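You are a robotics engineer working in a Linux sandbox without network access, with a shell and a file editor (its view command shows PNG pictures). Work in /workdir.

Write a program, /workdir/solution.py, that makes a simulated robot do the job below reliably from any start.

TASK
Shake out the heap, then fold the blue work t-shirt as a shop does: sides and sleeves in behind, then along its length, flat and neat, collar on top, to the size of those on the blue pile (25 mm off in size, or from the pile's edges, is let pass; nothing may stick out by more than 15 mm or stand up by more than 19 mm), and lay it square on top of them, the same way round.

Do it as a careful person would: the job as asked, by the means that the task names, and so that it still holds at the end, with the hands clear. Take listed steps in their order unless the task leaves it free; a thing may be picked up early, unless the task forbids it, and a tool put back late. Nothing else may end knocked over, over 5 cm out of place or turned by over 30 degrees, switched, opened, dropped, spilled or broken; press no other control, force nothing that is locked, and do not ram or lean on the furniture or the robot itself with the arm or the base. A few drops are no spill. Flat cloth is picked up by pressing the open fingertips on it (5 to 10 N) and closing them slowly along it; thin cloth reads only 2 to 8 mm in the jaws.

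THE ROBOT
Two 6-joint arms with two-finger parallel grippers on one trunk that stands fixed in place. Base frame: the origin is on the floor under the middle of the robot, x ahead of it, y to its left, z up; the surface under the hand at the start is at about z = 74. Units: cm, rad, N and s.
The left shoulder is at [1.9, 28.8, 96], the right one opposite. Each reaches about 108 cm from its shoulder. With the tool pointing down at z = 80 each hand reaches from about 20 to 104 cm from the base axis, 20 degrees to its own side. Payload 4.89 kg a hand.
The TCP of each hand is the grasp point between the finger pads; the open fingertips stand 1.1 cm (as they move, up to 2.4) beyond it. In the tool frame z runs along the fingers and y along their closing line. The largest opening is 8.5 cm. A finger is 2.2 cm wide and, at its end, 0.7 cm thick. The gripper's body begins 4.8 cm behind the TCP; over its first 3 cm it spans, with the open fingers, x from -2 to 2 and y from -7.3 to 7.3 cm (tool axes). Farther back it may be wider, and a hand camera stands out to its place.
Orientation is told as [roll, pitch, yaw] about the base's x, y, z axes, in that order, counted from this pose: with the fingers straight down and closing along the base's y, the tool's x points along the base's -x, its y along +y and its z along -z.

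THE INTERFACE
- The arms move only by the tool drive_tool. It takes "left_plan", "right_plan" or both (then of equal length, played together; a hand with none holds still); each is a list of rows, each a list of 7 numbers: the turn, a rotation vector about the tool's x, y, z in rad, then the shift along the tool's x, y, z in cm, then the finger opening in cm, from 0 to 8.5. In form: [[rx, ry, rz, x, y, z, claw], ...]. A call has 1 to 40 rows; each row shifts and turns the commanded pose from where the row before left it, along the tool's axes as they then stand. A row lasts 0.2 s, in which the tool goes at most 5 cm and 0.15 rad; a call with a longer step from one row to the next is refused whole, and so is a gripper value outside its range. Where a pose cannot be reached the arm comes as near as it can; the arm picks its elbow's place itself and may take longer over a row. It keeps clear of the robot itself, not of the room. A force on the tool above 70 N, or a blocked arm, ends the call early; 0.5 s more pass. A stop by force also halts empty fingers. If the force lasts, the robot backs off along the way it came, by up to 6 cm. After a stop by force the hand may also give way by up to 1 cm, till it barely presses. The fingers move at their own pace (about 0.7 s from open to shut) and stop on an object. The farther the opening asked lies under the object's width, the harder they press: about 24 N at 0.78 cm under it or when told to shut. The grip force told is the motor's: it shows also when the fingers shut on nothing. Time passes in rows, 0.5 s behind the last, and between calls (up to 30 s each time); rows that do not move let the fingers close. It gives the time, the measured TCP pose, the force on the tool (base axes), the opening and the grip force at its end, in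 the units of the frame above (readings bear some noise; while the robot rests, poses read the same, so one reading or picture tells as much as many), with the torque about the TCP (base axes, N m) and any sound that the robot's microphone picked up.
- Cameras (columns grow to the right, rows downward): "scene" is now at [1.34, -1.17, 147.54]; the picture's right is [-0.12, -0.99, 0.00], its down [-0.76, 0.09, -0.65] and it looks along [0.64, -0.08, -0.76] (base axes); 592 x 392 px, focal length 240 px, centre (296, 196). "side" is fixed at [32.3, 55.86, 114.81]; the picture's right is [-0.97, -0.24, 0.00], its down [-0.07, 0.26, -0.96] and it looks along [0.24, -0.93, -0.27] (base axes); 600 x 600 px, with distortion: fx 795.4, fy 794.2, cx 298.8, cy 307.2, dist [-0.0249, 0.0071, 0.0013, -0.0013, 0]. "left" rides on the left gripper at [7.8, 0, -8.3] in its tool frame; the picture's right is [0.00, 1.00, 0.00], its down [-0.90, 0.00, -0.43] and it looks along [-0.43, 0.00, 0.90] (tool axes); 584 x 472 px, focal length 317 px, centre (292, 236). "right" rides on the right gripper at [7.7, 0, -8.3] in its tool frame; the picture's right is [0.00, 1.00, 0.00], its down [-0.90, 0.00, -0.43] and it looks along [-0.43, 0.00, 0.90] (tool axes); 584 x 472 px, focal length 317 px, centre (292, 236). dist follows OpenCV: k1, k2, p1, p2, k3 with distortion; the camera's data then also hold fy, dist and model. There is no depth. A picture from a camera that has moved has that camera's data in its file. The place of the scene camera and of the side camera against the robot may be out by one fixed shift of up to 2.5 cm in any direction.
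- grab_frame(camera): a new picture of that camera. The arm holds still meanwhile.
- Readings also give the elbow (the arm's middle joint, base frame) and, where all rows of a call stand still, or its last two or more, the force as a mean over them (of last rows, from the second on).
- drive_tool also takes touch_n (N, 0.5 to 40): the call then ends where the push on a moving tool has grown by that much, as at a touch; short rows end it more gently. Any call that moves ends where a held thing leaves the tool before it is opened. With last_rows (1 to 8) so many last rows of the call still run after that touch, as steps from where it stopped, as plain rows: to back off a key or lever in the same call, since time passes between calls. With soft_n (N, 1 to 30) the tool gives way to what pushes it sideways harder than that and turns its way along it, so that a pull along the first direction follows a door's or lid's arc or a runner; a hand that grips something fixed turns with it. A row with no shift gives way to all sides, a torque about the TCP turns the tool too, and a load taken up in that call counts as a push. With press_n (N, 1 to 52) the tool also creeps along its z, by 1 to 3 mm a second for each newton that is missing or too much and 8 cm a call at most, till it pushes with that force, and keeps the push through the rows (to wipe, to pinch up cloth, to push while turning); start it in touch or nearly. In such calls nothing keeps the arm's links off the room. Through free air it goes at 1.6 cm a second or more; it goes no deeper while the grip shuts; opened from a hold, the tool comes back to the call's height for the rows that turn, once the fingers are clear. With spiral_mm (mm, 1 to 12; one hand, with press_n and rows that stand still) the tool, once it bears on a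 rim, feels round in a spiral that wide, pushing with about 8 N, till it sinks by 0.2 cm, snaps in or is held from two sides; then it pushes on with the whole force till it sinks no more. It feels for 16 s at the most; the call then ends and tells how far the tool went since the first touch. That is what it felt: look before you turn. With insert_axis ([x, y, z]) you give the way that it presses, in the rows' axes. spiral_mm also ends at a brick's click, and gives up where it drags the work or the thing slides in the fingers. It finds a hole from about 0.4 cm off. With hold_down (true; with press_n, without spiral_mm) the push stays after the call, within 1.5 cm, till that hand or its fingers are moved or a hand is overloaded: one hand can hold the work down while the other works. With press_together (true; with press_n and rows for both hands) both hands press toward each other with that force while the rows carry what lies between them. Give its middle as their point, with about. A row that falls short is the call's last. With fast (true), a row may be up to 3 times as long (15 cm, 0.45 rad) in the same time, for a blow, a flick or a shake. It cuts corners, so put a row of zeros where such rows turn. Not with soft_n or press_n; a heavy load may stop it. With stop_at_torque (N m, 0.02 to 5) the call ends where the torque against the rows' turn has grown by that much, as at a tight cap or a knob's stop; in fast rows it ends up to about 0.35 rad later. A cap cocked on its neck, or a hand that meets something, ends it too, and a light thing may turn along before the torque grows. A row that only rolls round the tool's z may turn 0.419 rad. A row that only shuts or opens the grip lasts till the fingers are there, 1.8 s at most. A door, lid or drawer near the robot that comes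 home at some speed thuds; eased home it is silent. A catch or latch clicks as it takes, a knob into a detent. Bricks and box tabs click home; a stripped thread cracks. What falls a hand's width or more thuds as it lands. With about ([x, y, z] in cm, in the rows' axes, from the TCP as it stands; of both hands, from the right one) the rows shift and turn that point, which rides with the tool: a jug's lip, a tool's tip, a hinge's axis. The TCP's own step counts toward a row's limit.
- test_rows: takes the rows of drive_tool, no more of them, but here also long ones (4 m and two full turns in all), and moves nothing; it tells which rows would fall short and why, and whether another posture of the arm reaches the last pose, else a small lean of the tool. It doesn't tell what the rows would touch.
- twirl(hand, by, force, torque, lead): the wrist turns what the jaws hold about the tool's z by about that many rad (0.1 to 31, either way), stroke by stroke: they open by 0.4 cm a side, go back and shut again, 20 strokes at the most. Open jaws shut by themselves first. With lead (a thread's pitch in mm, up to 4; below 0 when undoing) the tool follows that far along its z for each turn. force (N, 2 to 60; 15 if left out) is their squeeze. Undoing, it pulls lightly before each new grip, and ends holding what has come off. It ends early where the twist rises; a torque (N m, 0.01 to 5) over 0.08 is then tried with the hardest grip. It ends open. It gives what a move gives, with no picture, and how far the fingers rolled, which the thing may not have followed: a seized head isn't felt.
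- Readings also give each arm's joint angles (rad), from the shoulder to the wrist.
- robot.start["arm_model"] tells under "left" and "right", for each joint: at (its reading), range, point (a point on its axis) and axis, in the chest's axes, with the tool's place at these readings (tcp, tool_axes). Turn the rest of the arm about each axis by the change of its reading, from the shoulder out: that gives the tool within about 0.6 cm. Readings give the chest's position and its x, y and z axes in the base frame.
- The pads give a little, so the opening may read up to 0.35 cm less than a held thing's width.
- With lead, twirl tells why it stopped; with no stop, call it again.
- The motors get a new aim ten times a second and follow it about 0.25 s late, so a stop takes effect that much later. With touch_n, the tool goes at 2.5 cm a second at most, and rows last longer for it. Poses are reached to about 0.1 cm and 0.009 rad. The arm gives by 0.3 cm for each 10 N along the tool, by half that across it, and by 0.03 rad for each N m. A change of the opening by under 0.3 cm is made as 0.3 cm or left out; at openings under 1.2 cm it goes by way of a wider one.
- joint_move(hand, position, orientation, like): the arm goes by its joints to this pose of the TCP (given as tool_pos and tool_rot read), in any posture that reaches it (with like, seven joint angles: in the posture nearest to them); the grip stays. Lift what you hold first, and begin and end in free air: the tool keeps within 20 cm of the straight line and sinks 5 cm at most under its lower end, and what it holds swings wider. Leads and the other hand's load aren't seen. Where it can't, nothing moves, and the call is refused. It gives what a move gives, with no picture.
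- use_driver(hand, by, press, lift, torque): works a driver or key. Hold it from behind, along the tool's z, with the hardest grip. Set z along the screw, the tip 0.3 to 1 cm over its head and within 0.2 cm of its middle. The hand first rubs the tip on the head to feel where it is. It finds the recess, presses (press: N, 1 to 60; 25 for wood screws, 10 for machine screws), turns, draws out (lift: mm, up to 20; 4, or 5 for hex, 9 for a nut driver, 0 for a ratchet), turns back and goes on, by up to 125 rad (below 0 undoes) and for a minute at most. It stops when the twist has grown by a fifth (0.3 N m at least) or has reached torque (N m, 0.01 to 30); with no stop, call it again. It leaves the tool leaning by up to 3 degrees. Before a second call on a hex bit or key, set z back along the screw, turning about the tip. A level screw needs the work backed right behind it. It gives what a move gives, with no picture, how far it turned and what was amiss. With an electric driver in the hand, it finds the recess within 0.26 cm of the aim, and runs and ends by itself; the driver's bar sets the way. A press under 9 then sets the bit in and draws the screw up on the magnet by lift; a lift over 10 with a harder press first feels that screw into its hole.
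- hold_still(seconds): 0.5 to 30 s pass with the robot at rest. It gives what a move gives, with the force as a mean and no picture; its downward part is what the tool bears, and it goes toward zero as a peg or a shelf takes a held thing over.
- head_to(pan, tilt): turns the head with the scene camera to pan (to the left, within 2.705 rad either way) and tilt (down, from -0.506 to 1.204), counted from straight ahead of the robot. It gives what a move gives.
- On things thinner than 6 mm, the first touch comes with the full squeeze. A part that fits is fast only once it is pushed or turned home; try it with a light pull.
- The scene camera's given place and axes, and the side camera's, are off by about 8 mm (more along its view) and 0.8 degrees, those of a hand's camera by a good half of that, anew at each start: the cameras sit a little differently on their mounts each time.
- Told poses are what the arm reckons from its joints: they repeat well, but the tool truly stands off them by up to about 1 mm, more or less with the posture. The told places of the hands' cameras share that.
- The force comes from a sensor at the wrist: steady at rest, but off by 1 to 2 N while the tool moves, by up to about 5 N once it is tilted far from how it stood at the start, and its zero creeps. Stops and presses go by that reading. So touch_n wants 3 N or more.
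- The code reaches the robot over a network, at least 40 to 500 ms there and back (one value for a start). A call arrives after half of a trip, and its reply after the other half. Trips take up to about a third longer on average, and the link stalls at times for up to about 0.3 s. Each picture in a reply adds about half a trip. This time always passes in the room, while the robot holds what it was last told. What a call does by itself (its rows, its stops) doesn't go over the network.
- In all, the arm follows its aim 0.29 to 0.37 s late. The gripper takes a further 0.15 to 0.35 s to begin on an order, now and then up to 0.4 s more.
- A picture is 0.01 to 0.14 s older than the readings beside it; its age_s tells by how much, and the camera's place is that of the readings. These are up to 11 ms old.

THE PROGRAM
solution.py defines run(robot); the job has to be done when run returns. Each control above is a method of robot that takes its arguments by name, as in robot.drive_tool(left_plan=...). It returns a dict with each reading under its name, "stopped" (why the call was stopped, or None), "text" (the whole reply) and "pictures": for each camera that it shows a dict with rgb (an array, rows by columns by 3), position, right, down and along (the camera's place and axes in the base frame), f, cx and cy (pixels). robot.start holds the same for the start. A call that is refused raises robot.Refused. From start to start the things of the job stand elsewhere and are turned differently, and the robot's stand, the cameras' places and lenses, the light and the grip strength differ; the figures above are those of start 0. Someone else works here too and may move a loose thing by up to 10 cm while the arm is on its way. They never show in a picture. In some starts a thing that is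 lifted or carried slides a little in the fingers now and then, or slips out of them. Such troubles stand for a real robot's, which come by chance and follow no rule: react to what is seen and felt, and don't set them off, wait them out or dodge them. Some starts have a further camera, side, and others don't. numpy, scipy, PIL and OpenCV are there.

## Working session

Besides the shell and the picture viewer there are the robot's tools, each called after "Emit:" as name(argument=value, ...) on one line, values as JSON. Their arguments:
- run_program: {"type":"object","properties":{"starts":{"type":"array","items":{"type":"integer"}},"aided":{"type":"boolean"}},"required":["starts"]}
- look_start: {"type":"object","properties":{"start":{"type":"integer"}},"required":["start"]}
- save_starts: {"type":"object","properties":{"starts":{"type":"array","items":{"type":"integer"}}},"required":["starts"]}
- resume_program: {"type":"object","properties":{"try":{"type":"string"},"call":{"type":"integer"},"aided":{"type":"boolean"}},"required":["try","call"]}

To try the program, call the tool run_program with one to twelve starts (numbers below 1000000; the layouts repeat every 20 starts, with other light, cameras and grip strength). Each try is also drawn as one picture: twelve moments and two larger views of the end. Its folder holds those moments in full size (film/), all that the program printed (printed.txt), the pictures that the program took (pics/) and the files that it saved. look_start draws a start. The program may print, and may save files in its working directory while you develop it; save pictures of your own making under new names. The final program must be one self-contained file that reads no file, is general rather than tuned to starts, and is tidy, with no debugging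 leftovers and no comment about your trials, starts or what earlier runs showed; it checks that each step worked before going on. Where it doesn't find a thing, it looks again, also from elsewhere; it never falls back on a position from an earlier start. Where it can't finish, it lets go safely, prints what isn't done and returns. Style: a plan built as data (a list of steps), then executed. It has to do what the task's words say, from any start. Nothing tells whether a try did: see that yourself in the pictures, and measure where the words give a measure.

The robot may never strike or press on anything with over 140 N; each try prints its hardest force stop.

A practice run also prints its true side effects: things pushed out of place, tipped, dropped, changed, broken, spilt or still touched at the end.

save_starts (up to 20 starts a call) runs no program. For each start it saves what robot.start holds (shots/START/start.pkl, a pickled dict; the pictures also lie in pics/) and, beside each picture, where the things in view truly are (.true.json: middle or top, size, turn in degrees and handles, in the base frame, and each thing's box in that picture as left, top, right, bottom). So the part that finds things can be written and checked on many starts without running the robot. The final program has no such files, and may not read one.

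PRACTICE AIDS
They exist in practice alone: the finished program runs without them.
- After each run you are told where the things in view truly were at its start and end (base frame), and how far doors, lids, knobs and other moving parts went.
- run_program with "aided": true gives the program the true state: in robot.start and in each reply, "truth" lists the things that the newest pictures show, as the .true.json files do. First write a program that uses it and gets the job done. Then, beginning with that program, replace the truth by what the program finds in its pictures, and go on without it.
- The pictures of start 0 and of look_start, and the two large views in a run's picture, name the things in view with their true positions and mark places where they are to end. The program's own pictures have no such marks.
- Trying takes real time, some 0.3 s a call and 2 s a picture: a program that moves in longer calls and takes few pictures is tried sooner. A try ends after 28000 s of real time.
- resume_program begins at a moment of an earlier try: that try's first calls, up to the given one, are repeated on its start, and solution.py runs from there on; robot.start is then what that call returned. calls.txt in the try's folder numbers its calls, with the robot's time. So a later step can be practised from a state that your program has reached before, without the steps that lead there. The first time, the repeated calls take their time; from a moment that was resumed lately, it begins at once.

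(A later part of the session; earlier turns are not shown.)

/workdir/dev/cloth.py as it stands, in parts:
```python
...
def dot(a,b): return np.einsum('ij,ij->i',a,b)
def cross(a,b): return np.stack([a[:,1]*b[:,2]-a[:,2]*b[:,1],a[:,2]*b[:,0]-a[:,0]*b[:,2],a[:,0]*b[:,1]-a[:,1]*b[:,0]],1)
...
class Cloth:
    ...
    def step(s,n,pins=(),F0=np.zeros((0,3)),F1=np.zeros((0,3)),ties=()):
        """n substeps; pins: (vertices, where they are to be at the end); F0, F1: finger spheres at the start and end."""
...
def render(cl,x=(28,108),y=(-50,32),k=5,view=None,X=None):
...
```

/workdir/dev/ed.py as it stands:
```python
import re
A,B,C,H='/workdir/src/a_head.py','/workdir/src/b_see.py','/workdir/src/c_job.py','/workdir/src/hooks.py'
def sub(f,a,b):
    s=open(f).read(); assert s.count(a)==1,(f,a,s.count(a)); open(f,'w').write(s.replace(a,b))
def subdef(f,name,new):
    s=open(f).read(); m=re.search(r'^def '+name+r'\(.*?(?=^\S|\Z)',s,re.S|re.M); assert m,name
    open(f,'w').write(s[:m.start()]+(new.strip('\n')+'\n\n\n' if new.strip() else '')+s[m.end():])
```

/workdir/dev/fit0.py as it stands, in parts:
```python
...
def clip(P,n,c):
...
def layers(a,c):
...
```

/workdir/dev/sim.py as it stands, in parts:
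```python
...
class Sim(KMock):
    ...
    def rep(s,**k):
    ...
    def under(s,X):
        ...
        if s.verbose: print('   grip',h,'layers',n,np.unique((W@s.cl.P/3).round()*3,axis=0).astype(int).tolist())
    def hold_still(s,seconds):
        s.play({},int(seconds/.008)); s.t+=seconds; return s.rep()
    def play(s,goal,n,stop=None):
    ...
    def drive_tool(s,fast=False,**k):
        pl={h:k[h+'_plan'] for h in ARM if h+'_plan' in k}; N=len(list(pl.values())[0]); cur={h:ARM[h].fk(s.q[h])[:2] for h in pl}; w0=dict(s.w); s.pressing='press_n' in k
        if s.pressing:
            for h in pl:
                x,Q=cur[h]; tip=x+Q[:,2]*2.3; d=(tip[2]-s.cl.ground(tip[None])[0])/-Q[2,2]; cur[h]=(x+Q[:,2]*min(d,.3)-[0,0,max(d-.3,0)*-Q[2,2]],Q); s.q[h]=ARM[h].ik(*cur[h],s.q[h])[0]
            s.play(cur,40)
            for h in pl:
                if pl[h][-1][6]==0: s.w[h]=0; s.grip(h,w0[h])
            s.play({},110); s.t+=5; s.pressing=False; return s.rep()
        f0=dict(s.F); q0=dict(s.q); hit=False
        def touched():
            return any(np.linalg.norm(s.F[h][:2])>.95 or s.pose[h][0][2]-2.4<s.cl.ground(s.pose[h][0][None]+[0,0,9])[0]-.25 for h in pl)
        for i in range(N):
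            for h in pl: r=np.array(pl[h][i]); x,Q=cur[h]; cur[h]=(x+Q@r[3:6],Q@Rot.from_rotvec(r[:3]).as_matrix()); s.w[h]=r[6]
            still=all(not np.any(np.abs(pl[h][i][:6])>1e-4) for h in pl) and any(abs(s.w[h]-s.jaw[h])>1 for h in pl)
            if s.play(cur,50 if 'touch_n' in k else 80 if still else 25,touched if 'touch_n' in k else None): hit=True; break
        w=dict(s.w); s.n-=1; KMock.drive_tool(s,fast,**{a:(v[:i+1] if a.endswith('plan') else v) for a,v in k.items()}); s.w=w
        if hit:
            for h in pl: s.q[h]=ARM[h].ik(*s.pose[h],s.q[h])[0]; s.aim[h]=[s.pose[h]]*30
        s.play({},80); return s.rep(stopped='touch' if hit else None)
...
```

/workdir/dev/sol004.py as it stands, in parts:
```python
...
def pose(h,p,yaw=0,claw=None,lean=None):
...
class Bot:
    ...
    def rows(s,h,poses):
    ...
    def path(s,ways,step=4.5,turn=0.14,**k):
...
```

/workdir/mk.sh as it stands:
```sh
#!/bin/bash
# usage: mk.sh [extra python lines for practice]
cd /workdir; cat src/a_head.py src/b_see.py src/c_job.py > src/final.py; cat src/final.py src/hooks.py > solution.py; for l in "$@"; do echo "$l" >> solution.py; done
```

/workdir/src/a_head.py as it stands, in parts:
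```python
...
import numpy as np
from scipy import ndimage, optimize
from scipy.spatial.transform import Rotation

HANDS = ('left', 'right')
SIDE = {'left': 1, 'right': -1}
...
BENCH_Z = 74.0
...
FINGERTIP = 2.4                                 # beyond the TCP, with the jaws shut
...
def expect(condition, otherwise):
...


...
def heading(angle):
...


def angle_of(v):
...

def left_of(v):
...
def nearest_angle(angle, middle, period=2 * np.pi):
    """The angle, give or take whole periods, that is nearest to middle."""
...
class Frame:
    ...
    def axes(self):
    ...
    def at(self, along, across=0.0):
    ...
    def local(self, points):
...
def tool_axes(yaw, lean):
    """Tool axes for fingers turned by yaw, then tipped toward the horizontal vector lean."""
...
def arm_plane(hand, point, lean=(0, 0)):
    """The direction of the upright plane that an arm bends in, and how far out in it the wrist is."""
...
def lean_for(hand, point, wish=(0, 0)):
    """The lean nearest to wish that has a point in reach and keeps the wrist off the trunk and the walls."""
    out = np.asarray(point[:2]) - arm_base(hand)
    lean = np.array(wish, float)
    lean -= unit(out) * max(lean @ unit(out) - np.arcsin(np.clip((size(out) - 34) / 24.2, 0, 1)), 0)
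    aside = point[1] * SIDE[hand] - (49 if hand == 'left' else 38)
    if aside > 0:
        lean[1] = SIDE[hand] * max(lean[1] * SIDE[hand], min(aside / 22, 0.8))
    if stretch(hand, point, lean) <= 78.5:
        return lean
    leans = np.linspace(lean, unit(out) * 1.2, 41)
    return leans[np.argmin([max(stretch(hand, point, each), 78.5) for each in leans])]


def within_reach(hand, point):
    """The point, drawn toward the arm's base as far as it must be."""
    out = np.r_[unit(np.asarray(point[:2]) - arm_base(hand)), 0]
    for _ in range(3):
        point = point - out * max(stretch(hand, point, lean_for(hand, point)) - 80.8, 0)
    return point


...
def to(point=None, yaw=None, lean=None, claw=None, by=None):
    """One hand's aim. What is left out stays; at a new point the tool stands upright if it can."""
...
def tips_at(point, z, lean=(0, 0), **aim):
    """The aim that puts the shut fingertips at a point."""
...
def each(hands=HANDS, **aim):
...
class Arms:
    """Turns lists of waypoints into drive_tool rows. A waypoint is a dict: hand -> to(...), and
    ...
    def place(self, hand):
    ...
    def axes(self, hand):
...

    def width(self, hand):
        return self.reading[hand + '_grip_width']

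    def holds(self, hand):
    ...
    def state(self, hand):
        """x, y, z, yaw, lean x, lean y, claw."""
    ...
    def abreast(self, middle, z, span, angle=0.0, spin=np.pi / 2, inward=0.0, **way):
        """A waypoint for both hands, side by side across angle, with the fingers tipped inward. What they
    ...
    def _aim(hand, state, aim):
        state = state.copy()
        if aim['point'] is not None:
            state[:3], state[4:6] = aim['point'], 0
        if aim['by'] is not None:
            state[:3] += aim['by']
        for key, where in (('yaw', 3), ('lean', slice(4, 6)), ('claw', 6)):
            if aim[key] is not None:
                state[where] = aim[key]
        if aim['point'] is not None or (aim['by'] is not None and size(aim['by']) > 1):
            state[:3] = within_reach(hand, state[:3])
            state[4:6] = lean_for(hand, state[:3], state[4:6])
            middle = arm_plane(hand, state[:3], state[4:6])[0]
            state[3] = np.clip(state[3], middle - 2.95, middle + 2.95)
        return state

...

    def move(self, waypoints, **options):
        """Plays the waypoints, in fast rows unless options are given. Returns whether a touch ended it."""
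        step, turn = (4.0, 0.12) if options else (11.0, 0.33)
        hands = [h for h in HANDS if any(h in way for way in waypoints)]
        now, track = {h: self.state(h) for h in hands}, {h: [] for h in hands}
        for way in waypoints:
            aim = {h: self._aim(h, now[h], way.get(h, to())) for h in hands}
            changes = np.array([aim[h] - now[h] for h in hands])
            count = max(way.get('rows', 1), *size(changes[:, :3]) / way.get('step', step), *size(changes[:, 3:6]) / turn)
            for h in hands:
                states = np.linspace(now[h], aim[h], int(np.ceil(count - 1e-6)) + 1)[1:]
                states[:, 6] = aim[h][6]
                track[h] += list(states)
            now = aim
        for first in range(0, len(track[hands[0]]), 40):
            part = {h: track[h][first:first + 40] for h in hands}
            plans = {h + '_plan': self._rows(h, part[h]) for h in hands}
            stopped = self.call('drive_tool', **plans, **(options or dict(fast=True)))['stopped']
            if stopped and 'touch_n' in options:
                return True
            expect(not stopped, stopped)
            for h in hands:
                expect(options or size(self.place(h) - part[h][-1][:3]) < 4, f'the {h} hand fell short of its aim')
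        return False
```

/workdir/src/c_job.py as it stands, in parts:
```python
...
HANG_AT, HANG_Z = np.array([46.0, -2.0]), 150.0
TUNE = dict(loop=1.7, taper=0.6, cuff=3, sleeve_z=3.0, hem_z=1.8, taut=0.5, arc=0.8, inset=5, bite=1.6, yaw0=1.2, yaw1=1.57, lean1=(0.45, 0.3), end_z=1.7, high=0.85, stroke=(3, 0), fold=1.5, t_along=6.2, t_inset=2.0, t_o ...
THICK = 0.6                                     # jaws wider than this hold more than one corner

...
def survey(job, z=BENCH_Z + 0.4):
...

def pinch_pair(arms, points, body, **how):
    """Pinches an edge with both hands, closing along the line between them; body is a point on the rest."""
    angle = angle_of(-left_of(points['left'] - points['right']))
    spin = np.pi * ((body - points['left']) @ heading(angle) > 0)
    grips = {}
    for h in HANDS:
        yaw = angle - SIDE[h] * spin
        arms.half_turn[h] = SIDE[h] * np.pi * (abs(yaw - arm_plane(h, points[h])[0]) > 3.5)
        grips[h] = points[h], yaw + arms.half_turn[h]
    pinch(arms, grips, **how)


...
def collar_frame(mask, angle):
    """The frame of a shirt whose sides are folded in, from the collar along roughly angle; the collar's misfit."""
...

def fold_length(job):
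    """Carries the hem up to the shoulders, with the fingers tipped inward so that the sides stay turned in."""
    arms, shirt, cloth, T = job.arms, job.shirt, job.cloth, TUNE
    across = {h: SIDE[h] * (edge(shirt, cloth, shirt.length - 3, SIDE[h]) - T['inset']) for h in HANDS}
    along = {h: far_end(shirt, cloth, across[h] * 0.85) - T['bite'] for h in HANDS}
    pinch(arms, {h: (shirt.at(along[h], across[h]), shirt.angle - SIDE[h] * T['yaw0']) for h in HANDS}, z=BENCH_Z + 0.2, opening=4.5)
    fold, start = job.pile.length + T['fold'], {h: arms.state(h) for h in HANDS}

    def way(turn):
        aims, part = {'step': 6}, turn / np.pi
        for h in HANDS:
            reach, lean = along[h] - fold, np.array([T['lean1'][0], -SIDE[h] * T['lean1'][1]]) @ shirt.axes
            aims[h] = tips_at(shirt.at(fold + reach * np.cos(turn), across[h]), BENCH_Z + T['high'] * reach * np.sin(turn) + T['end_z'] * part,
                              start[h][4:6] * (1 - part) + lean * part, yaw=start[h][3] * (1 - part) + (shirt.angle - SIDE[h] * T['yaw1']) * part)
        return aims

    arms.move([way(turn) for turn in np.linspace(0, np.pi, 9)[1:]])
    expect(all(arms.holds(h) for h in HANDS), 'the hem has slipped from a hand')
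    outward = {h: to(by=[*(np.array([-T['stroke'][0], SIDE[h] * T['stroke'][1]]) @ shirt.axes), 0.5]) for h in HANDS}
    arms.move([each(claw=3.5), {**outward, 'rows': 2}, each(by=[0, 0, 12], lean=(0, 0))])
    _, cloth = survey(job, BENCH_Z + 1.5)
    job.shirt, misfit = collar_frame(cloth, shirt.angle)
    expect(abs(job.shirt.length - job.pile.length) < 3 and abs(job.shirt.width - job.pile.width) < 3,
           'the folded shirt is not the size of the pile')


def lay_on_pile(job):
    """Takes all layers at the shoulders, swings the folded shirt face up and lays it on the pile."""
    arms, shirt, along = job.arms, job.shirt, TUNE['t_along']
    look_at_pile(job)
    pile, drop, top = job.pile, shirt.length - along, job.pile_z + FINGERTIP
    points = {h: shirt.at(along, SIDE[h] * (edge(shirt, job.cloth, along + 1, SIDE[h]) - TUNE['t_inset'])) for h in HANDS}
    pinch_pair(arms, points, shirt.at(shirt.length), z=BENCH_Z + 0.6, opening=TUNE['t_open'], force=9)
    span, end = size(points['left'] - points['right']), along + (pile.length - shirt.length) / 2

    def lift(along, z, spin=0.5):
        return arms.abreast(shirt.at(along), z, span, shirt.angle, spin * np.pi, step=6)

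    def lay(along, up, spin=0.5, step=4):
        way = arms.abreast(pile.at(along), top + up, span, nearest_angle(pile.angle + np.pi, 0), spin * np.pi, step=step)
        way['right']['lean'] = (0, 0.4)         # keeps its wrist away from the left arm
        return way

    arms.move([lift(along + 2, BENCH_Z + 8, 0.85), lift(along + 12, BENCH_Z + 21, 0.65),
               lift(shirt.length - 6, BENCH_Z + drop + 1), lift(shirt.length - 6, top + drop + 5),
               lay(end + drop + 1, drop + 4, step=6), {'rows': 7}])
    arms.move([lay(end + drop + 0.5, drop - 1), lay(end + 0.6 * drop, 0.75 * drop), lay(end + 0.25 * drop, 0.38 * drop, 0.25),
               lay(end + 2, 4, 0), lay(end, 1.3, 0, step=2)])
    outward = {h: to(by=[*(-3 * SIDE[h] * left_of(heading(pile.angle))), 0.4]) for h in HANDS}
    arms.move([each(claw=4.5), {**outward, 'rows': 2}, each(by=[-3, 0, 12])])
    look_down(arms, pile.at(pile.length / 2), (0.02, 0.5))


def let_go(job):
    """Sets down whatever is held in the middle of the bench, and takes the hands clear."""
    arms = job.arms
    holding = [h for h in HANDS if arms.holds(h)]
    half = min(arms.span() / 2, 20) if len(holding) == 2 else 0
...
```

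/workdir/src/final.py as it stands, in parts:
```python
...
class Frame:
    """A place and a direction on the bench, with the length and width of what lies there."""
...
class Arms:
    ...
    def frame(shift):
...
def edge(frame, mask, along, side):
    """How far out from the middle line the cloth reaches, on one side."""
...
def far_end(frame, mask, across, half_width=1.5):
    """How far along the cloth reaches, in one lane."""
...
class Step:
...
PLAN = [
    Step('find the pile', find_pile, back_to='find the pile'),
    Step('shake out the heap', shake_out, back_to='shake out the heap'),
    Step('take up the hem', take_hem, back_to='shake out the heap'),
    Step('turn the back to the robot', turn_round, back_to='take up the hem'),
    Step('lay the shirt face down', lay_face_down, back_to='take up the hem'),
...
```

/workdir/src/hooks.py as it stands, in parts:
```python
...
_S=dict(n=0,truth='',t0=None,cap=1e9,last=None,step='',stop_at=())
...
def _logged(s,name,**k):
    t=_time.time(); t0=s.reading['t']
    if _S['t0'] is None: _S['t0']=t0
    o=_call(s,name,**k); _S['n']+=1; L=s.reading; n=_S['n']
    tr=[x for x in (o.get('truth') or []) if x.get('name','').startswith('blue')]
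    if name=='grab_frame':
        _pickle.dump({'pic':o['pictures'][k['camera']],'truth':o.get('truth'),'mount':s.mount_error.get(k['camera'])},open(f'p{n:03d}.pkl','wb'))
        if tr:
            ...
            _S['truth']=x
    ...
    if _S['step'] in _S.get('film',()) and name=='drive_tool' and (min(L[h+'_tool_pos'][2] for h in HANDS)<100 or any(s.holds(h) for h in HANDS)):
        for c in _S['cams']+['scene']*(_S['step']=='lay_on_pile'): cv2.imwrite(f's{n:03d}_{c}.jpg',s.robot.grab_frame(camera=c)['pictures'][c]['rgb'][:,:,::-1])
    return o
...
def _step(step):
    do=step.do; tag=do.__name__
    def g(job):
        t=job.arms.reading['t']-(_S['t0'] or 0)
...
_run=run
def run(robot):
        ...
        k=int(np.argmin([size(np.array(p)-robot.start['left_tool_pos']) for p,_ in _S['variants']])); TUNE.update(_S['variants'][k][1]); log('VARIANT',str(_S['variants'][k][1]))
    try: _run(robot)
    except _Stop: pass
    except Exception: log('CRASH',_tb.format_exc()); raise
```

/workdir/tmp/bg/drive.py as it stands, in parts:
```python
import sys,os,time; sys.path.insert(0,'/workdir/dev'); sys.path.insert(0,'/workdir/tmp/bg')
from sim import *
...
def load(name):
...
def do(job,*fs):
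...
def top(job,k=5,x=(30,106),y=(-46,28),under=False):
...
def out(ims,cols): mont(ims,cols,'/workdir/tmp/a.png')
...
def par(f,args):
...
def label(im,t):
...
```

View /workdir/tmp/a.png

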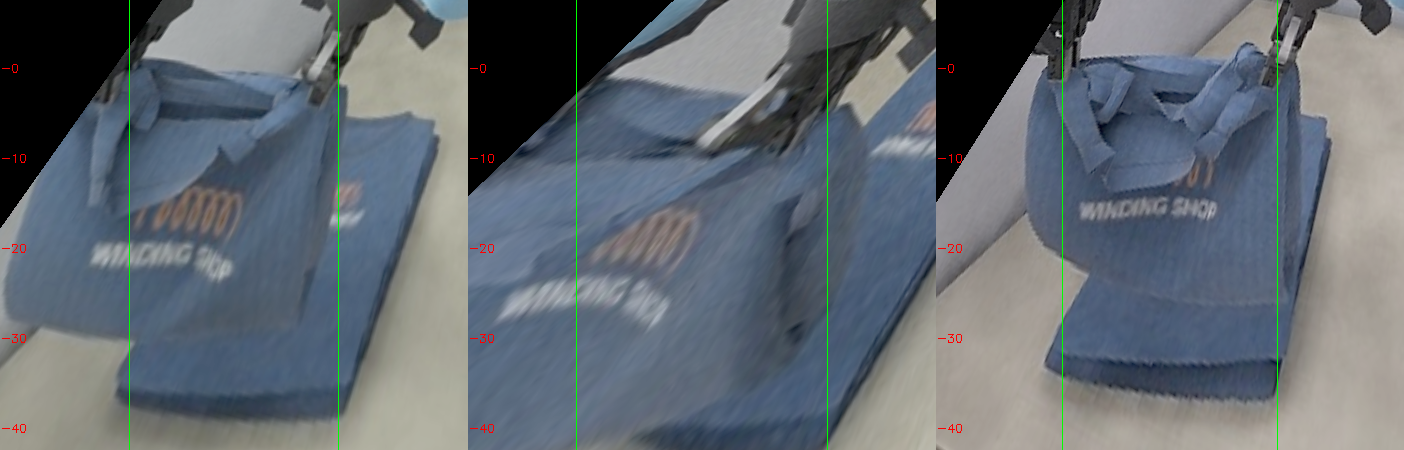

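```bash
cd /workdir; cp src/c_job.py tmp/c_job_014.py; cp src/a_head.py tmp/a_head_014.py; python - <<'E'
import sys; sys.path.insert(0,'dev')
from ed import *
sub(A,'''def within_reach(hand, point):''','''def middle_yaw(hand, point, lean):
    """The yaw at which an arm's last joint is in the middle of its range."""
    tipped = Rotation.from_rotvec([lean[1], -lean[0], 0])
    normal = np.r_[left_of(heading(arm_plane(hand, point, lean)[0])), 0]
    return angle_of(np.cross(tipped.inv().apply(normal), [0, 0, 1]))


def within_reach(hand, point):''')
sub(A,'''            middle = arm_plane(hand, state[:3], state[4:6])[0]
''','''            middle = middle_yaw(hand, state[:3], state[4:6])
''')
sub(A,'''    def move(self, waypoints, **options):
        """Plays the waypoints, in fast rows unless options are given. Returns whether a touch ended it."""
''','''    def move(self, waypoints, ease=1, **options):
        """Plays the waypoints, in fast rows unless options are given. Each change of speed is spread over
        ease rows, so that what hangs does not swing. Returns whether a touch ended it."""
''')
sub(A,'''        now, track = {h: self.state(h) for h in hands}, {h: [] for h in hands}
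''','''        now = {h: self.state(h) for h in hands}
        track = {h: [now[h]] * (ease - 1) for h in hands}
''')
sub(A,'''            now = aim
''','''            now = aim
        track = {h: sliding_window_view(track[h] + [now[h]] * (ease - 1), ease, axis=0).mean(-1) for h in hands}
''')
sub(A,'''from scipy import ndimage, optimize
''','''from numpy.lib.stride_tricks import sliding_window_view
from scipy import ndimage, optimize
''')
sub(A,'''    def width(self, hand):''','''    def tip(self, hand):
        return self.place(hand) + FINGERTIP * self.axes(hand)[:, 2]

    def width(self, hand):''')
sub(C,'''def pinch_pair(''','''def scoop(arms, frame, edges, spin, opening):
    """Slides a finger of each hand along the bench under a side edge and shuts the other finger on it.
    edges is hand -> (along, across) in frame; spin is as in Arms.abreast."""
    over, down, inward = {}, {}, {}
    for h in HANDS:
        inward[h] = -SIDE[h] * frame.axes[1]
        point = np.r_[frame.at(*edges[h]) - TUNE['s_out'] * inward[h], BENCH_Z + 3]
        lean = lean_for(h, point, TUNE['s_lean'] * inward[h])
        yaw = middle_yaw(h, point, lean) + np.clip(frame.angle - SIDE[h] * spin - middle_yaw(h, point, lean), -2.9, 2.9)
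        corners = np.array([(x, y * (opening / 2 + 0.7), FINGERTIP - 1.3 * (opening / 8.5) ** 2)
                            for x in (-1.1, 1.1) for y in (-1, 1)]) @ tool_axes(yaw, lean).T
        toe = corners[np.argsort(corners @ [*inward[h], 0])[:2]]
        low = np.r_[point[:2] - toe[:, :2].mean(0), BENCH_Z + 0.15 - toe[:, 2].min()]
        over[h], down[h] = to(low + [*(-2 * inward[h]), 9], yaw, lean, opening), to(low, yaw, lean, opening)
    arms.move([{h: to([min(over[h]['point'][0], 70), SIDE[h] * 20 - 8, 105], over[h]['yaw'], claw=opening) for h in HANDS},
               over, {**down, 'step': 3}, {}])
    slide = [{h: to(by=[*(TUNE['s_slide'] / 4 * inward[h]), 0]) for h in HANDS}] * 4
    closing = [each(claw=claw) for claw in (*np.linspace(opening, 1.2, 4)[1:], 0, 0)]
    if TUNE.get('split'):
        arms.move([each()] + slide, press_n=TUNE['s_force'])
        arms.move(closing, press_n=TUNE['s_force'])
    else:
        arms.move([each()] + slide + closing, press_n=TUNE['s_force'])
    expect(all(arms.holds(h) for h in HANDS), 'a hand has missed the edge')


def pinch_pair(''')
subdef(C,'fold_length','''
def fold_length(job):
    """Carries the hem up to the shoulders by the two side edges, turning the hands over with it."""
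    arms, shirt, cloth, T = job.arms, job.shirt, job.cloth, TUNE
    hem = {h: far_end(shirt, cloth, SIDE[h] * 3, 3) for h in HANDS}
    scoop(arms, shirt, {h: (hem[h] - T['bite'], SIDE[h] * edge(shirt, cloth, hem[h] - 4, SIDE[h])) for h in HANDS}, 0, T['h_open'])
    start, tips = {h: arms.state(h) for h in HANDS}, {h: shirt.local(arms.tip(h)[:2]) for h in HANDS}
    middle = (tips['left'][1] + tips['right'][1]) / 2

    def way(turn):
        aims, part = {'step': 6}, turn / np.pi
        for h in HANDS:
            fold = (hem[h] + T['hem_at']) / 2
            reach, inward = tips[h][0] - fold, -SIDE[h] * shirt.axes[1]
            lean = start[h][4:6] * (1 - part) + (T['h_end'] * inward - T['h_back'] * shirt.axes[0]) * part + T['h_mid'] * np.sin(turn) * inward
            aims[h] = tips_at(shirt.at(fold + reach * np.cos(turn), tips[h][1] - middle * part + SIDE[h] * T['h_taut'] * np.sin(turn)),
                              BENCH_Z + 1 + T['high'] * reach * np.sin(turn) + (T['end_z'] - 1) * part, lean,
                              yaw=start[h][3] - SIDE[h] * turn)
        return aims

    ways = [way(turn) for turn in np.linspace(0, np.pi, 9)[1:]]
    for part in ([ways[:1], ways[1:4], ways[4:]] if T.get('split') else [ways]):
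        arms.move(part, ease=2)
    expect(all(arms.holds(h) for h in HANDS), 'the hem has slipped from a hand')
    outward = {h: to(by=[*(SIDE[h] * 4.5 * shirt.axes[1]), 0.3]) for h in HANDS}
    arms.move([each(claw=2.6), {**outward, 'rows': 3}, each(by=[0, 0, 12], lean=(0, 0))])
    _, cloth = survey(job, BENCH_Z + 1.3)
    job.shirt, misfit = collar_frame(cloth, shirt.angle)
    expect(abs(job.shirt.length - job.pile.length) < 3 and abs(job.shirt.width - job.pile.width) < 3,
           'the folded shirt is not the size of the pile')
''')
subdef(C,'lay_on_pile','''
def lay_on_pile(job):
    """Takes all layers at the shoulders, swings the folded shirt face up and lays it on the pile."""
    arms, shirt, T = job.arms, job.shirt, TUNE
    along = T['t_along']
    pile, drop = job.pile, shirt.length - along
    scoop(arms, shirt, {h: (along, SIDE[h] * edge(shirt, job.cloth, along + 1, SIDE[h])) for h in HANDS}, np.pi, T['t_open'])
    tips = {h: shirt.local(arms.tip(h)[:2]) for h in HANDS}
    span, aside = tips['left'][1] - tips['right'][1] + T['t_taut'], (tips['left'][1] + tips['right'][1]) / 2
    end = along + (pile.length - shirt.length) / 2
    arms.half_turn = {h: 0.0 for h in HANDS}

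    def lift(along, up, spin, inward):
        return arms.abreast(shirt.at(along, aside), BENCH_Z + FINGERTIP + up, span, shirt.angle, spin * np.pi, inward, step=6)

    def lay(along, up, spin=0.0, step=4):
        return arms.abreast(pile.at(along, -aside), job.pile_z + FINGERTIP + up, span, nearest_angle(pile.angle + np.pi, 0),
                            spin * np.pi, T['t_lay'], step=step)

    near = end + drop + T['t_over']
    parts = [[lift(along + 1, 6, 0.85, 0.65)],
             [lift(along + 8, 16, 0.6, T['t_mid']), lift(shirt.length - 14, drop - 4, 0.35, T['t_mid']),
              lift(shirt.length - 12, drop + 7, T['t_spin'], T['t_mid'])],
             [lay(near, drop + 3, T['t_spin'], step=5)],
             [lay(near, drop - 2, T['t_spin']), lay(near - 0.35 * drop, 0.68 * drop, T['t_spin'] * 0.7)],
             [lay(near - 0.7 * drop, 0.34 * drop, T['t_spin'] * 0.3), lay(end + T['t_over'] + 1, 4), lay(end, T['t_end'], step=2)]]
    for part in (parts if T.get('split') else [sum(parts[:2], []), sum(parts[2:], [])]):
        arms.move(part, ease=5)
    outward = {h: to(by=[*(-4.5 * SIDE[h] * pile.axes[1]), 0.4]) for h in HANDS}
    arms.move([each(claw=T['t_release']), {**outward, 'rows': 3}, each(by=[-3, 0, 12])])
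''')
sub(C,"inset=5, bite=1.6, yaw0=1.2, yaw1=1.57, lean1=(0.45, 0.3), end_z=1.7, high=0.85, stroke=(3, 0), fold=1.5, t_along=6.2, t_inset=2.0, t_open=6)",
"""s_out=1.2, s_lean=0.6, s_slide=2.8, s_force=3,
            bite=2.4, h_open=4.0, hem_at=4.4, h_end=0.6, h_back=0.2, h_mid=0.25, h_taut=0.3, end_z=2.6, high=0.85,
            t_along=6.3, t_open=5.5, t_taut=0.3, t_mid=0.9, t_spin=0.25, t_lay=0.6, t_over=3, t_end=2.0, t_release=3.2)""")
sub(C,'''    aside = point[1] * SIDE[hand]''' if False else "THICK = 0.6 ","THICK = 0.6 ")
E
grep -n "aside = point" -B3 -A8 src/a_head.py; grep -n "STEP fold_length" -B8 runs/014_start4/log.txt | cut -c1-200; grep -n "^  pile" runs/014_start4/log.txt; grep mount runs/014_start4/log.txt; sed -n 135,145p runs/014_start4/calls.txt
```

```text
113-    out = np.asarray(point[:2]) - arm_base(hand)
114-    lean = np.array(wish, float)
115-    lean -= unit(out) * max(lean @ unit(out) - np.arcsin(np.clip((size(out) - 34) / 24.2, 0, 1)), 0)
116:    aside = point[1] * SIDE[hand] - (49 if hand == 'left' else 38)
117-    if aside > 0:
118-        lean[1] = SIDE[hand] * max(lean[1] * SIDE[hand], min(aside / 22, 0.8))
119-    if stretch(hand, point, lean) <= 78.5:
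120-        return lean
121-    leans = np.linspace(lean, unit(out) * 1.2, 41)
122-    return leans[np.argmin([max(stretch(hand, point, each), 78.5) for each in leans])]
123-
124-
135-#117 t=284.9 dt=3.3 n=8 r=42 |[51.4,-29.5,79.3] w=0.4 F=[0,0,0] |[101.8,-26.0,76.7] w=0.35 F=[-2,1,6] 
136-#118 t=287.6 dt=2.7 n=7 r=36 |[50.3,-11.0,78.6] w=0.4 F=[0,0,0] |[100.7,-13.3,77.8] w=0.35 F=[0,2,1] 
137-#119 t=292.5 dt=4.9 n=14 r=36 |[37.7,46.0,132.0] w=4.0 F=[0,-1,0] |[38.1,-37.7,132.2] w=4.05 F=[0,0,0] 
138-#120 t=294.7 dt=2.2 n=6 r=4 |[58.1,-9.0,115.8] w=8.53 F=[0,0,-1] |[38.1,-38.0,132.0] w=4.05 F=[0,0,0] 
139-#121 pic left [78.4,[[101.2,-0.1,75.6],[102.5,-10.1,76.4],[46.8,-14.4,76.1],[44.8,-4.4,75.7]],[35.8,-9.4,74.2],0.55]
140-#122 t=297.2 dt=2.5 n=2 r=3 |[62.9,-9.0,120.1] w=8.53 F=[1,0,0] |[38.0,-38.0,132.0] w=4.05 F=[0,0,0] 
141-  neck (F(34.0,-9.5,3.4deg,0.0x0.0),0.17)
142-  collar (F(33.9,-8.9,3.4deg,68.7x28.4),0.17) ((14.3,14.2),(14.5,14.3),(14.4,14.2),(14.1,14.0),(14.2,14.1),(14.1,14.2),(14.0,14.1),(13.9,13.9),(14.0,13.8),(13.7,13.9),(12.9,13.5))
143:STEP fold_length F(33.9,-8.9,3.4deg,68.7x28.4)
9:  pile F(77.5,49.1,195.0deg,36.2x27.7) 77.0
26:  pile F(77.6,48.9,195.5deg,35.9x27.6) 77.65
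161:  pile F(78.2,49.2,197.0deg,36.3x27.3) 77.65
  mount [-2.1,3.3,-5.1,-0.1,-0.6,-0.5]
135 297.4 s grab_frame
136 301.0 s drive_tool
137 301.1 s grab_frame
138 308.5 s drive_tool
139 308.7 s grab_frame
140 312.9 s drive_tool
141 313.0 s grab_frame
142 318.1 s drive_tool
143 318.2 s grab_frame
144 320.4 s drive_tool
145 320.6 s grab_frame
```

```bash
cd /workdir; python - <<'E'
import sys; sys.path.insert(0,'dev')
from ed import *
sub(A,'''    if aside > 0:
        lean[1] = SIDE[hand] * max(lean[1] * SIDE[hand], min(aside / 22, 0.8))
''','''    lean[1] = SIDE[hand] * max(lean[1] * SIDE[hand], min(aside / 22, 0.8))
''')
S='/workdir/dev/sim.py'
sub(S,'''        if s.pressing:
            for h in pl:
                x,Q=cur[h]; tip''','''        if s.pressing and all(abs(cur[h][1][2,1])>.25 for h in pl):
            for h in pl:
                x,Q=cur[h]; cur[h]=(x+Q@np.sum(pl[h],0)[3:6],Q); s.q[h]=ARM[h].ik(*cur[h],s.q[h])[0]
            s.play(cur,60)
            for h in pl:
                if pl[h][-1][6]==0: s.w[h]=0; s.scoop(h)
            s.play({},110); s.t+=4; s.pressing=False; return s.rep()
        if s.pressing:
            for h in pl:
                x,Q=cur[h]; tip''')
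sub(S,'''    def hold_still(''','''    def scoop(s,h):
        x,Q=s.pose[h]; tip=x+Q[:,2]*2.2; up=Q[:,1]*np.sign(Q[2,1]); n=up*[1,1,0]; n/=np.linalg.norm(n); ex=np.cross(n,[0,0,1]); fx=Q[:,0]*np.sign(Q[:,0]@ex); rows=[]; L=[]; N=0
        for a in(-.8,.8):
            for b in(0,1.3):
                t,B=s.under(tip+ex*a-n*b); N=max(N,len(t)); z=dot(B,s.cl.x[s.cl.T[t],2])
                for r,k in enumerate(np.argsort(z)): w=np.zeros(s.cl.n); w[s.cl.T[t[k]]]=B[k]; rows.append(w); L.append(tip+fx*a-Q[:,2]*b+up*.45*(r-len(t)/2+.5))
        if not rows: return
        W=sp.csr_matrix(np.array(rows)); s.layers[h]=N; s.tie[h]=dict(W=W,Wt=W.T.tocsr(),L=(np.array(L)-x)@Q,L0=(W@s.cl.x-x)@Q,u=1.,k=1.6e6/max(np.linalg.eigvalsh((W@W.T).toarray()).max(),1))
        if s.verbose: print('   scoop',h,'layers',N,np.unique((W@s.cl.P/3).round()*3,axis=0).astype(int).tolist())
    def hold_still(''')
sub(H,'''    try: _run(robot)
''','''    if _S.get('resume'):
        name,pile,z,mount,angle=_S['resume']
        def setup(job):
            job.pile,job.pile_z=Frame(np.array(pile[:2]),np.radians(pile[2]),*pile[3:]),z; job.arms.mount_error['left']=np.array(mount)/[10,10,10,1000,1000,1000]
            _S['step']='setup'; _,cloth=survey(job,BENCH_Z+(0.7 if name=='fold_length' else 1.3)); job.shirt=collar_frame(cloth,angle)[0]
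        PLAN[:]=[Step('setup',setup,'setup')]+PLAN[[s.tag for s in PLAN].index(name):]
    try: _run(robot)
''')
sub(H,"    do=step.do; tag=do.__name__\n","    do=step.do; tag=step.tag=do.__name__\n")
E
cat tmp/s4.py; cat > tmp/s5.py <<'E'
import sys; sys.path.insert(0,'/workdir/dev')
from drive import *
base=dict(S.TUNE)
def f(a):
    name,kw=a; S.TUNE.clear(); S.TUNE.update(base); S.TUNE.update(kw); job=load('strip_'+name); job.arms.robot.verbose=1; do(job,'fold_length'); m=job.arms.robot
    X,Y=(30,76),(-32,12)
    ims=[label(top(job,5,X,Y),name+str(list(kw.items())).replace("'",'').replace(' ',''))]
    m.film=[]; do(job,'lay_on_pile'); c=m.film[0][0]; fr=[fr for fr in m.film if fr[0]==c+2][-1]; x=fr[1]
    ims.append(render(m.cl,(76,122),Y,5,X=np.c_[x[:,2],x[:,1],-x[:,0]])[0]); ims.append(top(job,5,(36,82),(22,66))); ims.append(top(job,5,(36,82),(22,66),under=True))
    return np.vstack(ims)
V=eval(sys.argv[1]); out(par(f,[(n,v) for n in sys.argv[2] for v in V]),9)
E
./mk.sh; time python tmp/s5.py "[{},dict(t_spin=0,t_along=5.5,hem_at=3.6)]" abc; cut -c1-200 tmp/m/log.txt | tail -22
```

```text
import sys; sys.path.insert(0,'/workdir/dev')
from drive import *
def f(a):
    name,kw=a
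    job=fresh(4,**kw); m=job.arms.robot; m.verbose=0; m.cl.place([34.,-12],.12); m.flip=True; m.play({},50); job.shirt=S.Frame(np.array([34.,-12]),.12,68.5); S.survey(job); save(job,'laid_'+name)
    do(job,'fold_sides'); save(job,'strip_'+name); print(S._f(job.shirt)); return top(job)
out(par(f,[('a',{}),('b',dict(c=1.4,dead=.3)),('c',dict(c=1.2,dead=.4))]),3)
   scoop left layers 2 [[66, 9], [66, 12], [66, 15], [66, 18]]
   scoop right layers 2 [[66, -18], [66, -12], [66, -9]]
SETBACK fold_length the folded shirt is not the size of the pile
   scoop left layers 2 [[66, 9], [66, 12], [66, 15], [66, 18]]
   scoop right layers 2 [[66, -18], [66, -12], [66, -9]]
SETBACK fold_length the folded shirt is not the size of the pile
   scoop left layers 2 [[63, 12], [63, 15], [63, 21], [63, 24], [66, 12], [66, 15]]
   scoop right layers 4 [[3, -15], [6, -15], [6, -12], [60, -21], [63, -21], [63, -12]]
   scoop left layers 2 [[66, 9], [66, 12], [66, 15], [66, 18]]
   scoop right layers 2 [[66, -18], [66, -15], [66, -12], [66, -9]]
   scoop left layers 4 [[6, 12], [6, 15], [6, 18], [63, 12], [63, 21], [66, 12], [66, 21]]
   scoop right layers 4 [[6, -15], [6, -12], [9, -15], [9, -12], [9, -9], [60, -18], [60, -12], [63, -21], [63, -18], [63, -12]]
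   scoop left layers 2 [[63, 9], [63, 12], [63, 15], [66, 9], [66, 12], [66, 15], [66, 18]]
   scoop right layers 2 [[66, -18], [66, -15], [66, -12], [66, -9]]
   scoop left layers 4 [[6, 12], [6, 15], [63, 12], [63, 21], [63, 24], [66, 12], [66, 21]]
   scoop right layers 6 [[6, -18], [6, -15], [6, -9], [9, -15], [9, -12], [9, -9], [60, -21], [60, -18], [63, -21], [63, -12], [63, -9]]
   scoop left layers 2 [[63, 12], [63, 15], [63, 21], [63, 24], [66, 12], [66, 15]]
   scoop right layers 4 [[9, -15], [9, -12], [60, -21], [60, -15], [63, -21], [63, -15], [63, -12]]
   scoop left layers 2 [[66, 9], [66, 12], [66, 15], [66, 18]]
   scoop right layers 2 [[66, -18], [66, -15], [66, -12], [66, -9]]
   scoop left layers 4 [[3, 12], [6, 12], [6, 15], [63, 12], [63, 21], [66, 12], [66, 21]]
   scoop right layers 4 [[6, -15], [6, -12], [9, -15], [9, -12], [60, -18], [63, -21], [63, -18], [63, -12]]
   scoop left layers 2 [[63, 9], [63, 12], [63, 15], [66, 9], [66, 12], [66, 15], [66, 18]]
   scoop right layers 2 [[66, -18], [66, -15], [66, -12], [66, -9]]
   scoop left layers 5 [[3, 12], [3, 15], [6, 12], [6, 15], [63, 12], [63, 18], [63, 21], [66, 12], [66, 18], [66, 21], [66, 24]]
   scoop right layers 4 [[6, -15], [6, -12], [6, -9], [9, -15], [9, -12], [60, -18], [63, -21], [63, -18], [63, -12]]
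#31 t=96.1 dt=2.7 n=10 r=0 |[58.5,-9.0,116.0] w=8.5 F=[0,0,0] |[38.0,-38.0,132.0] w=4.0 F=[0,0,0] 
#33 t=97.2 dt=1.1 n=2 r=0 |[62.8,-9.0,120.1] w=8.5 F=[0,0,0] |[38.0,-38.0,132.0] w=4.0 F=[0,0,0] 
  neck (F(34.2,-12.0,6.4deg,0.0x0.0),0.22)
  collar (F(34.1,-10.9,6.4deg,34.2x29.2),0.22) ((15.1,13.7),(14.4,15.1),(14.2,14.7),(14.3,13.9),(14.2,13.8))
STEP lay_on_pile
#35 t=101.3 dt=4.1 n=17 r=3 |[38.7,4.1,77.6] w=5.5 F=[0,0,0] |[44.0,-23.9,77.5] w=5.5 F=[0,0,0] 
#29 t=91.5 dt=4.1 n=17 r=10 |[39.1,-1.0,78.5] w=0.66 F=[0,0,0] |[41.8,-20.9,78.5] w=0.66 F=[0,0,0] 
#36 t=105.3 dt=4.0 n=10 r=2 |[39.0,1.3,77.6] w=1.32 F=[0,0,0] |[43.7,-21.1,77.5] w=1.98 F=[0,0,0] 
#30 t=93.4 dt=1.9 n=6 r=6 |[38.6,3.5,90.8] w=2.6 F=[0,0,0] |[42.4,-25.4,90.8] w=2.6 F=[0,0,0] 
#31 t=96.1 dt=2.7 n=10 r=0 |[58.5,-9.0,116.0] w=8.5 F=[0,0,0] |[38.0,-38.0,132.0] w=4.0 F=[0,0,0] 
#33 t=97.2 dt=1.1 n=2 r=0 |[62.8,-9.0,120.1] w=8.5 F=[0,0,0] |[38.0,-38.0,132.0] w=4.0 F=[0,0,0] 
  neck (F(33.9,-12.1,7.9deg,0.0x0.0),0.4)
  collar (F(33.9,-11.6,7.9deg,34.4x29.3),0.4) ((15.0,14.6),(14.7,14.5),(14.2,14.1),(14.3,13.8),(14.2,13.9))
STEP lay_on_pile
#35 t=101.3 dt=4.1 n=17 r=3 |[37.4,3.3,77.6] w=5.5 F=[0,0,0] |[43.6,-24.9,77.4] w=5.5 F=[0,0,0] 
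#37 t=108.8 dt=3.5 n=14 r=8 |[54.7,3.8,110.4] w=1.32 F=[0,0,-1] |[57.4,-20.3,110.4] w=1.98 F=[0,0,-1] 
#36 t=105.3 dt=4.0 n=10 r=2 |[37.8,0.5,77.6] w=1.6500000000000001 F=[0,0,0] |[43.2,-22.1,77.4] w=1.32 F=[0,0,0] 
#37 t=109.2 dt=3.9 n=16 r=10 |[54.4,3.5,111.4] w=1.6500000000000001 F=[0,0,-1] |[57.8,-20.9,111.4] w=1.32 F=[0,0,-1] 
#38 t=115.5 dt=6.7 n=30 r=15 |[67.6,58.5,81.8] w=1.32 F=[0,0,0] |[73.8,36.2,81.8] w=1.98 F=[-1,0,0] 
#39 t=117.4 dt=1.9 n=6 r=5 |[63.4,62.8,94.2] w=3.2 F=[0,0,0] |[72.0,31.8,94.2] w=3.2 F=[0,0,0] 
#38 t=116.1 dt=6.9 n=31 r=19 |[68.5,58.7,81.8] w=1.6500000000000001 F=[0,0,0] |[74.8,36.0,81.8] w=1.32 F=[-1,0,0] 
#39 t=118.0 dt=1.9 n=6 r=6 |[64.3,63.0,94.2] w=3.2 F=[0,0,0] |[73.0,31.6,94.2] w=3.2 F=[0,0,0] 
real	2m51.018s
user	5m19.895s
sys	0m0.601s
```

View /workdir/tmp/a.png

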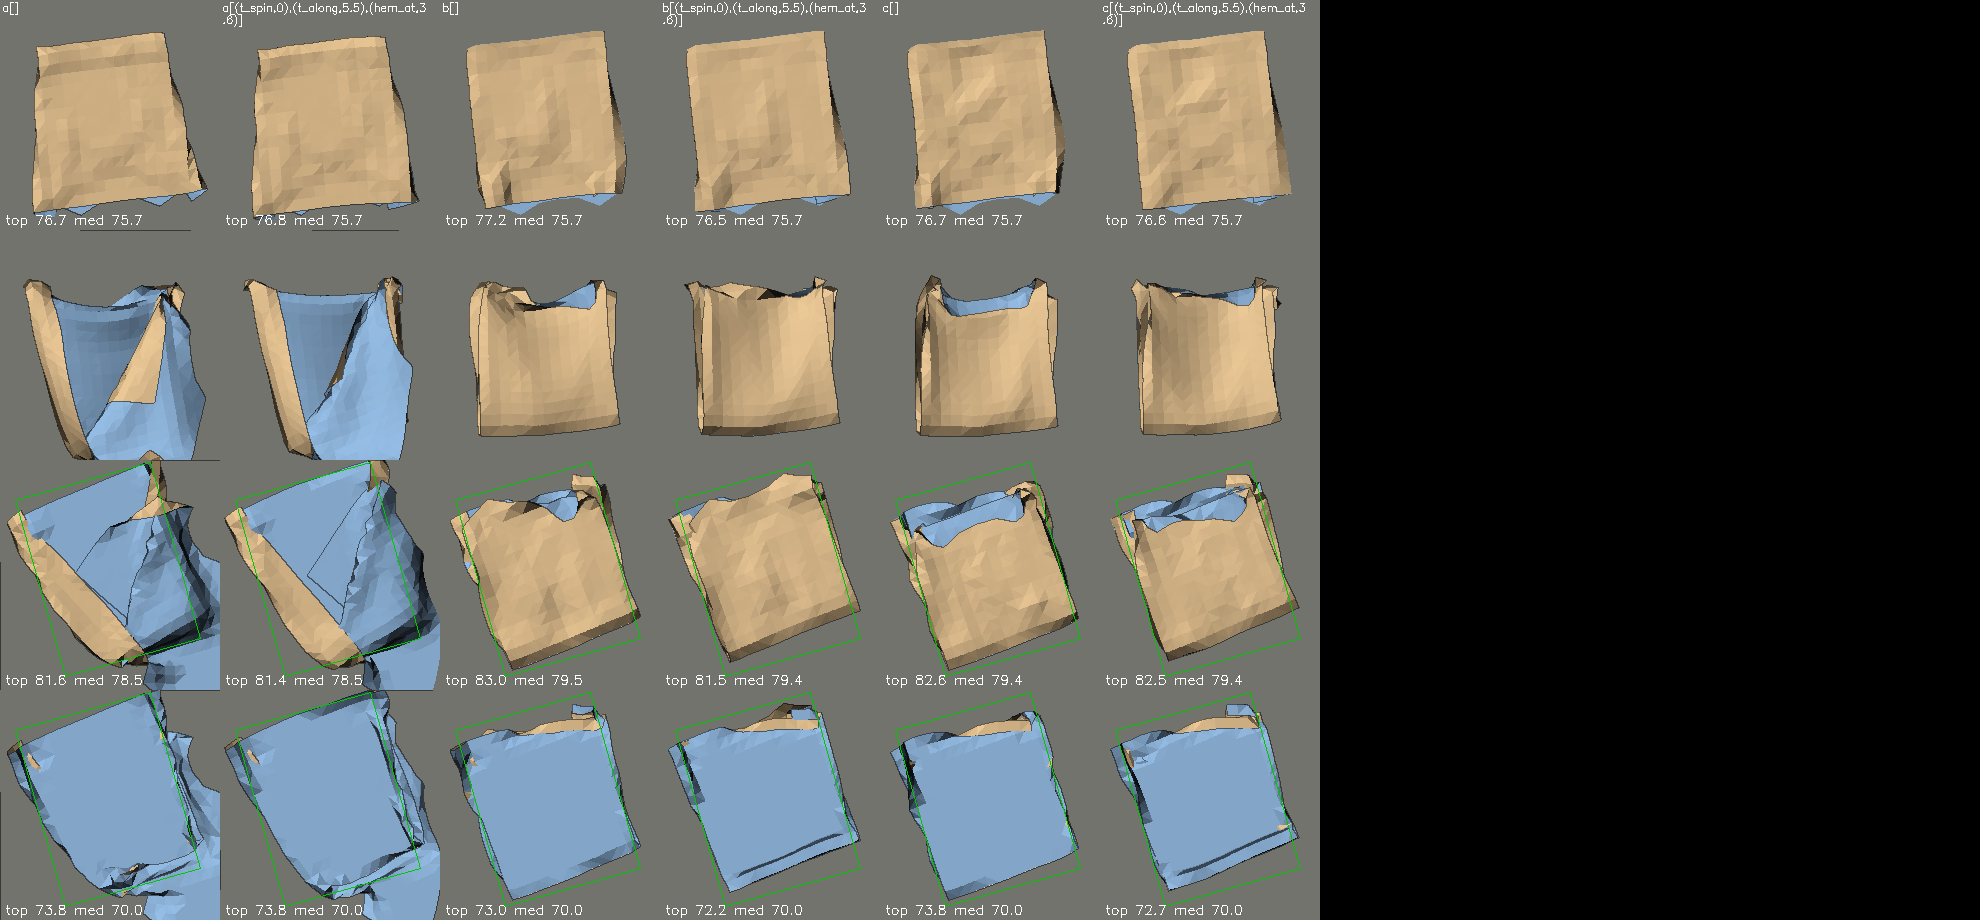

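```bash
cd /workdir; python - <<'E'
import sys; sys.path.insert(0,'dev')
from ed import *
subdef(C,'scoop','''
def scoop(arms, frame, bites, spin, opening):
    """Slides a finger of each hand along the bench under a side edge and shuts the other finger on it.
    bites is hand -> (along, across) in frame, where the fingertips end; spin is as in Arms.abreast."""
    over, down, slide = {}, {}, {}
    for h in HANDS:
        inward, point = -SIDE[h] * frame.axes[1], frame.at(*bites[h])
        lean = lean_for(h, [*point, BENCH_Z + 3], TUNE['s_lean'] * inward)
        middle = middle_yaw(h, point, lean)
        yaw = np.clip(frame.angle - SIDE[h] * spin, middle - 2.9, middle + 2.9)
        lowest = min((tool_axes(yaw, lean) @ [x, y * (opening / 2 + 0.7), FINGERTIP - 1.3 * (opening / 8.5) ** 2])[2]
                     for x in (-1.1, 1.1) for y in (-1, 1))
        low = np.r_[tips_at(point - TUNE['s_slide'] * inward, 0, lean)['point'][:2], BENCH_Z + 0.15 - lowest]
        over[h], down[h] = to(low + [*(-2 * inward), 9], yaw, lean, opening), to(low, yaw, lean, opening)
        slide[h] = to(by=[*(TUNE['s_slide'] / 4 * inward), 0])
    arms.move([{h: to([min(over[h]['point'][0], 70), SIDE[h] * 20 - 8, 105], over[h]['yaw'], claw=opening) for h in HANDS},
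               over, {**down, 'step': 3}, {}])
    closing = [each(claw=claw) for claw in (*np.linspace(opening, 1.2, 4)[1:], 0, 0)]
    for part in ([[each()] + [slide] * 4, closing] if TUNE.get('split') else [[each()] + [slide] * 4 + closing]):
        arms.move(part, press_n=TUNE['s_force'])
    expect(all(arms.holds(h) for h in HANDS), 'a hand has missed the edge')
''')
sub(C,"SIDE[h] * edge(shirt, cloth, hem[h] - 4, SIDE[h])) for h in HANDS}, 0,","SIDE[h] * (edge(shirt, cloth, hem[h] - 4, SIDE[h]) - T['h_depth'])) for h in HANDS}, 0,")
sub(C,"SIDE[h] * edge(shirt, job.cloth, along + 1, SIDE[h])) for h in HANDS}, np.pi","SIDE[h] * (edge(shirt, job.cloth, along + 1, SIDE[h]) - T['t_depth'])) for h in HANDS}, np.pi")
sub(C,"s_out=1.2, ","h_depth=3.4, t_depth=4.0, ")
sub(H,'''        for c in _S['cams']+['scene']*(_S['step']=='lay_on_pile'):''','''        for c in _S['cams']+['scene']*(_S['step']=='lay_on_pile')+list(HANDS)*('press_n' in k and _S.get('close',0)):''')
E
./mk.sh; time python tmp/s5.py "[{}]" ab; cut -c1-200 tmp/m/log.txt | tail -12;  ./mk.sh "TUNE.update(split=1)" "_S.update(go_on=['size of'],film=('fold_length','lay_on_pile'),profile=1,close=1,stop_at=('fold_length','lay_on_pile'),resume=('fold_length',(78.2,49.2,197.0,36.3,27.3),77.65,[-2.1,3.3,-5.1,-0.1,-0.6,-0.5],0.06))"
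```

```text
   scoop left layers 2 [[66, 9], [66, 12], [66, 15]]
   scoop right layers 2 [[66, -18], [66, -15], [66, -12], [66, -9]]
SETBACK fold_length the folded shirt is not the size of the pile
   scoop left layers 2 [[63, 15], [63, 21], [63, 24], [66, 15]]
   scoop right layers 2 [[63, -24], [63, -21], [63, -15], [66, -21], [66, -15]]
   scoop left layers 2 [[66, 9], [66, 12], [66, 15], [66, 18]]
   scoop right layers 2 [[66, -15], [66, -12], [66, -9]]
   scoop left layers 4 [[6, 12], [6, 15], [63, 12], [63, 18], [66, 12], [66, 18]]
   scoop right layers 4 [[6, -15], [6, -12], [6, -9], [63, -18], [63, -15], [63, -12], [66, -21], [66, -18], [66, -12]]
  neck (F(34.1,-12.1,7.9deg,0.0x0.0),0.3)
  collar (F(34.0,-11.4,7.9deg,34.2x29.7),0.3) ((14.6,14.6),(15.2,15.1),(14.8,14.7),(14.6,13.9),(14.1,14.0))
STEP lay_on_pile
#10 t=105.3 dt=4.0 n=10 r=2 |[38.8,3.5,77.6] w=0.66 F=[0,0,0] |[41.2,-24.9,77.6] w=0.66 F=[0,0,0] 
#9 t=101.3 dt=4.1 n=17 r=3 |[38.2,4.4,77.6] w=5.5 F=[0,0,0] |[42.3,-25.3,77.6] w=5.5 F=[0,0,0] 
#10 t=105.3 dt=4.0 n=10 r=2 |[38.6,1.6,77.6] w=1.32 F=[0,0,0] |[41.9,-22.6,77.6] w=1.32 F=[0,0,0] 
#11 t=108.8 dt=3.5 n=14 r=7 |[54.9,5.6,110.7] w=0.66 F=[0,0,0] |[57.4,-24.4,110.7] w=0.66 F=[0,0,0] 
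#11 t=108.8 dt=3.5 n=14 r=9 |[54.3,4.5,110.4] w=1.32 F=[0,0,-1] |[57.8,-21.1,110.4] w=1.32 F=[0,0,-1] 
#12 t=115.7 dt=6.9 n=31 r=13 |[67.1,61.0,81.8] w=0.66 F=[0,-1,0] |[74.8,33.0,81.8] w=0.66 F=[0,0,0] 
#13 t=117.6 dt=1.9 n=6 r=3 |[62.9,65.4,94.2] w=3.2 F=[0,0,0] |[73.0,28.7,94.2] w=3.2 F=[0,0,0] 
#12 t=115.5 dt=6.7 n=30 r=14 |[67.4,59.2,81.8] w=1.32 F=[0,0,0] |[74.0,35.4,81.8] w=1.32 F=[0,0,0] 
#13 t=117.4 dt=1.9 n=6 r=5 |[63.2,63.6,94.2] w=3.2 F=[0,0,0] |[72.2,31.0,94.2] w=3.2 F=[0,0,0] 
real	0m51.137s
user	1m32.315s
sys	0m0.240s
```

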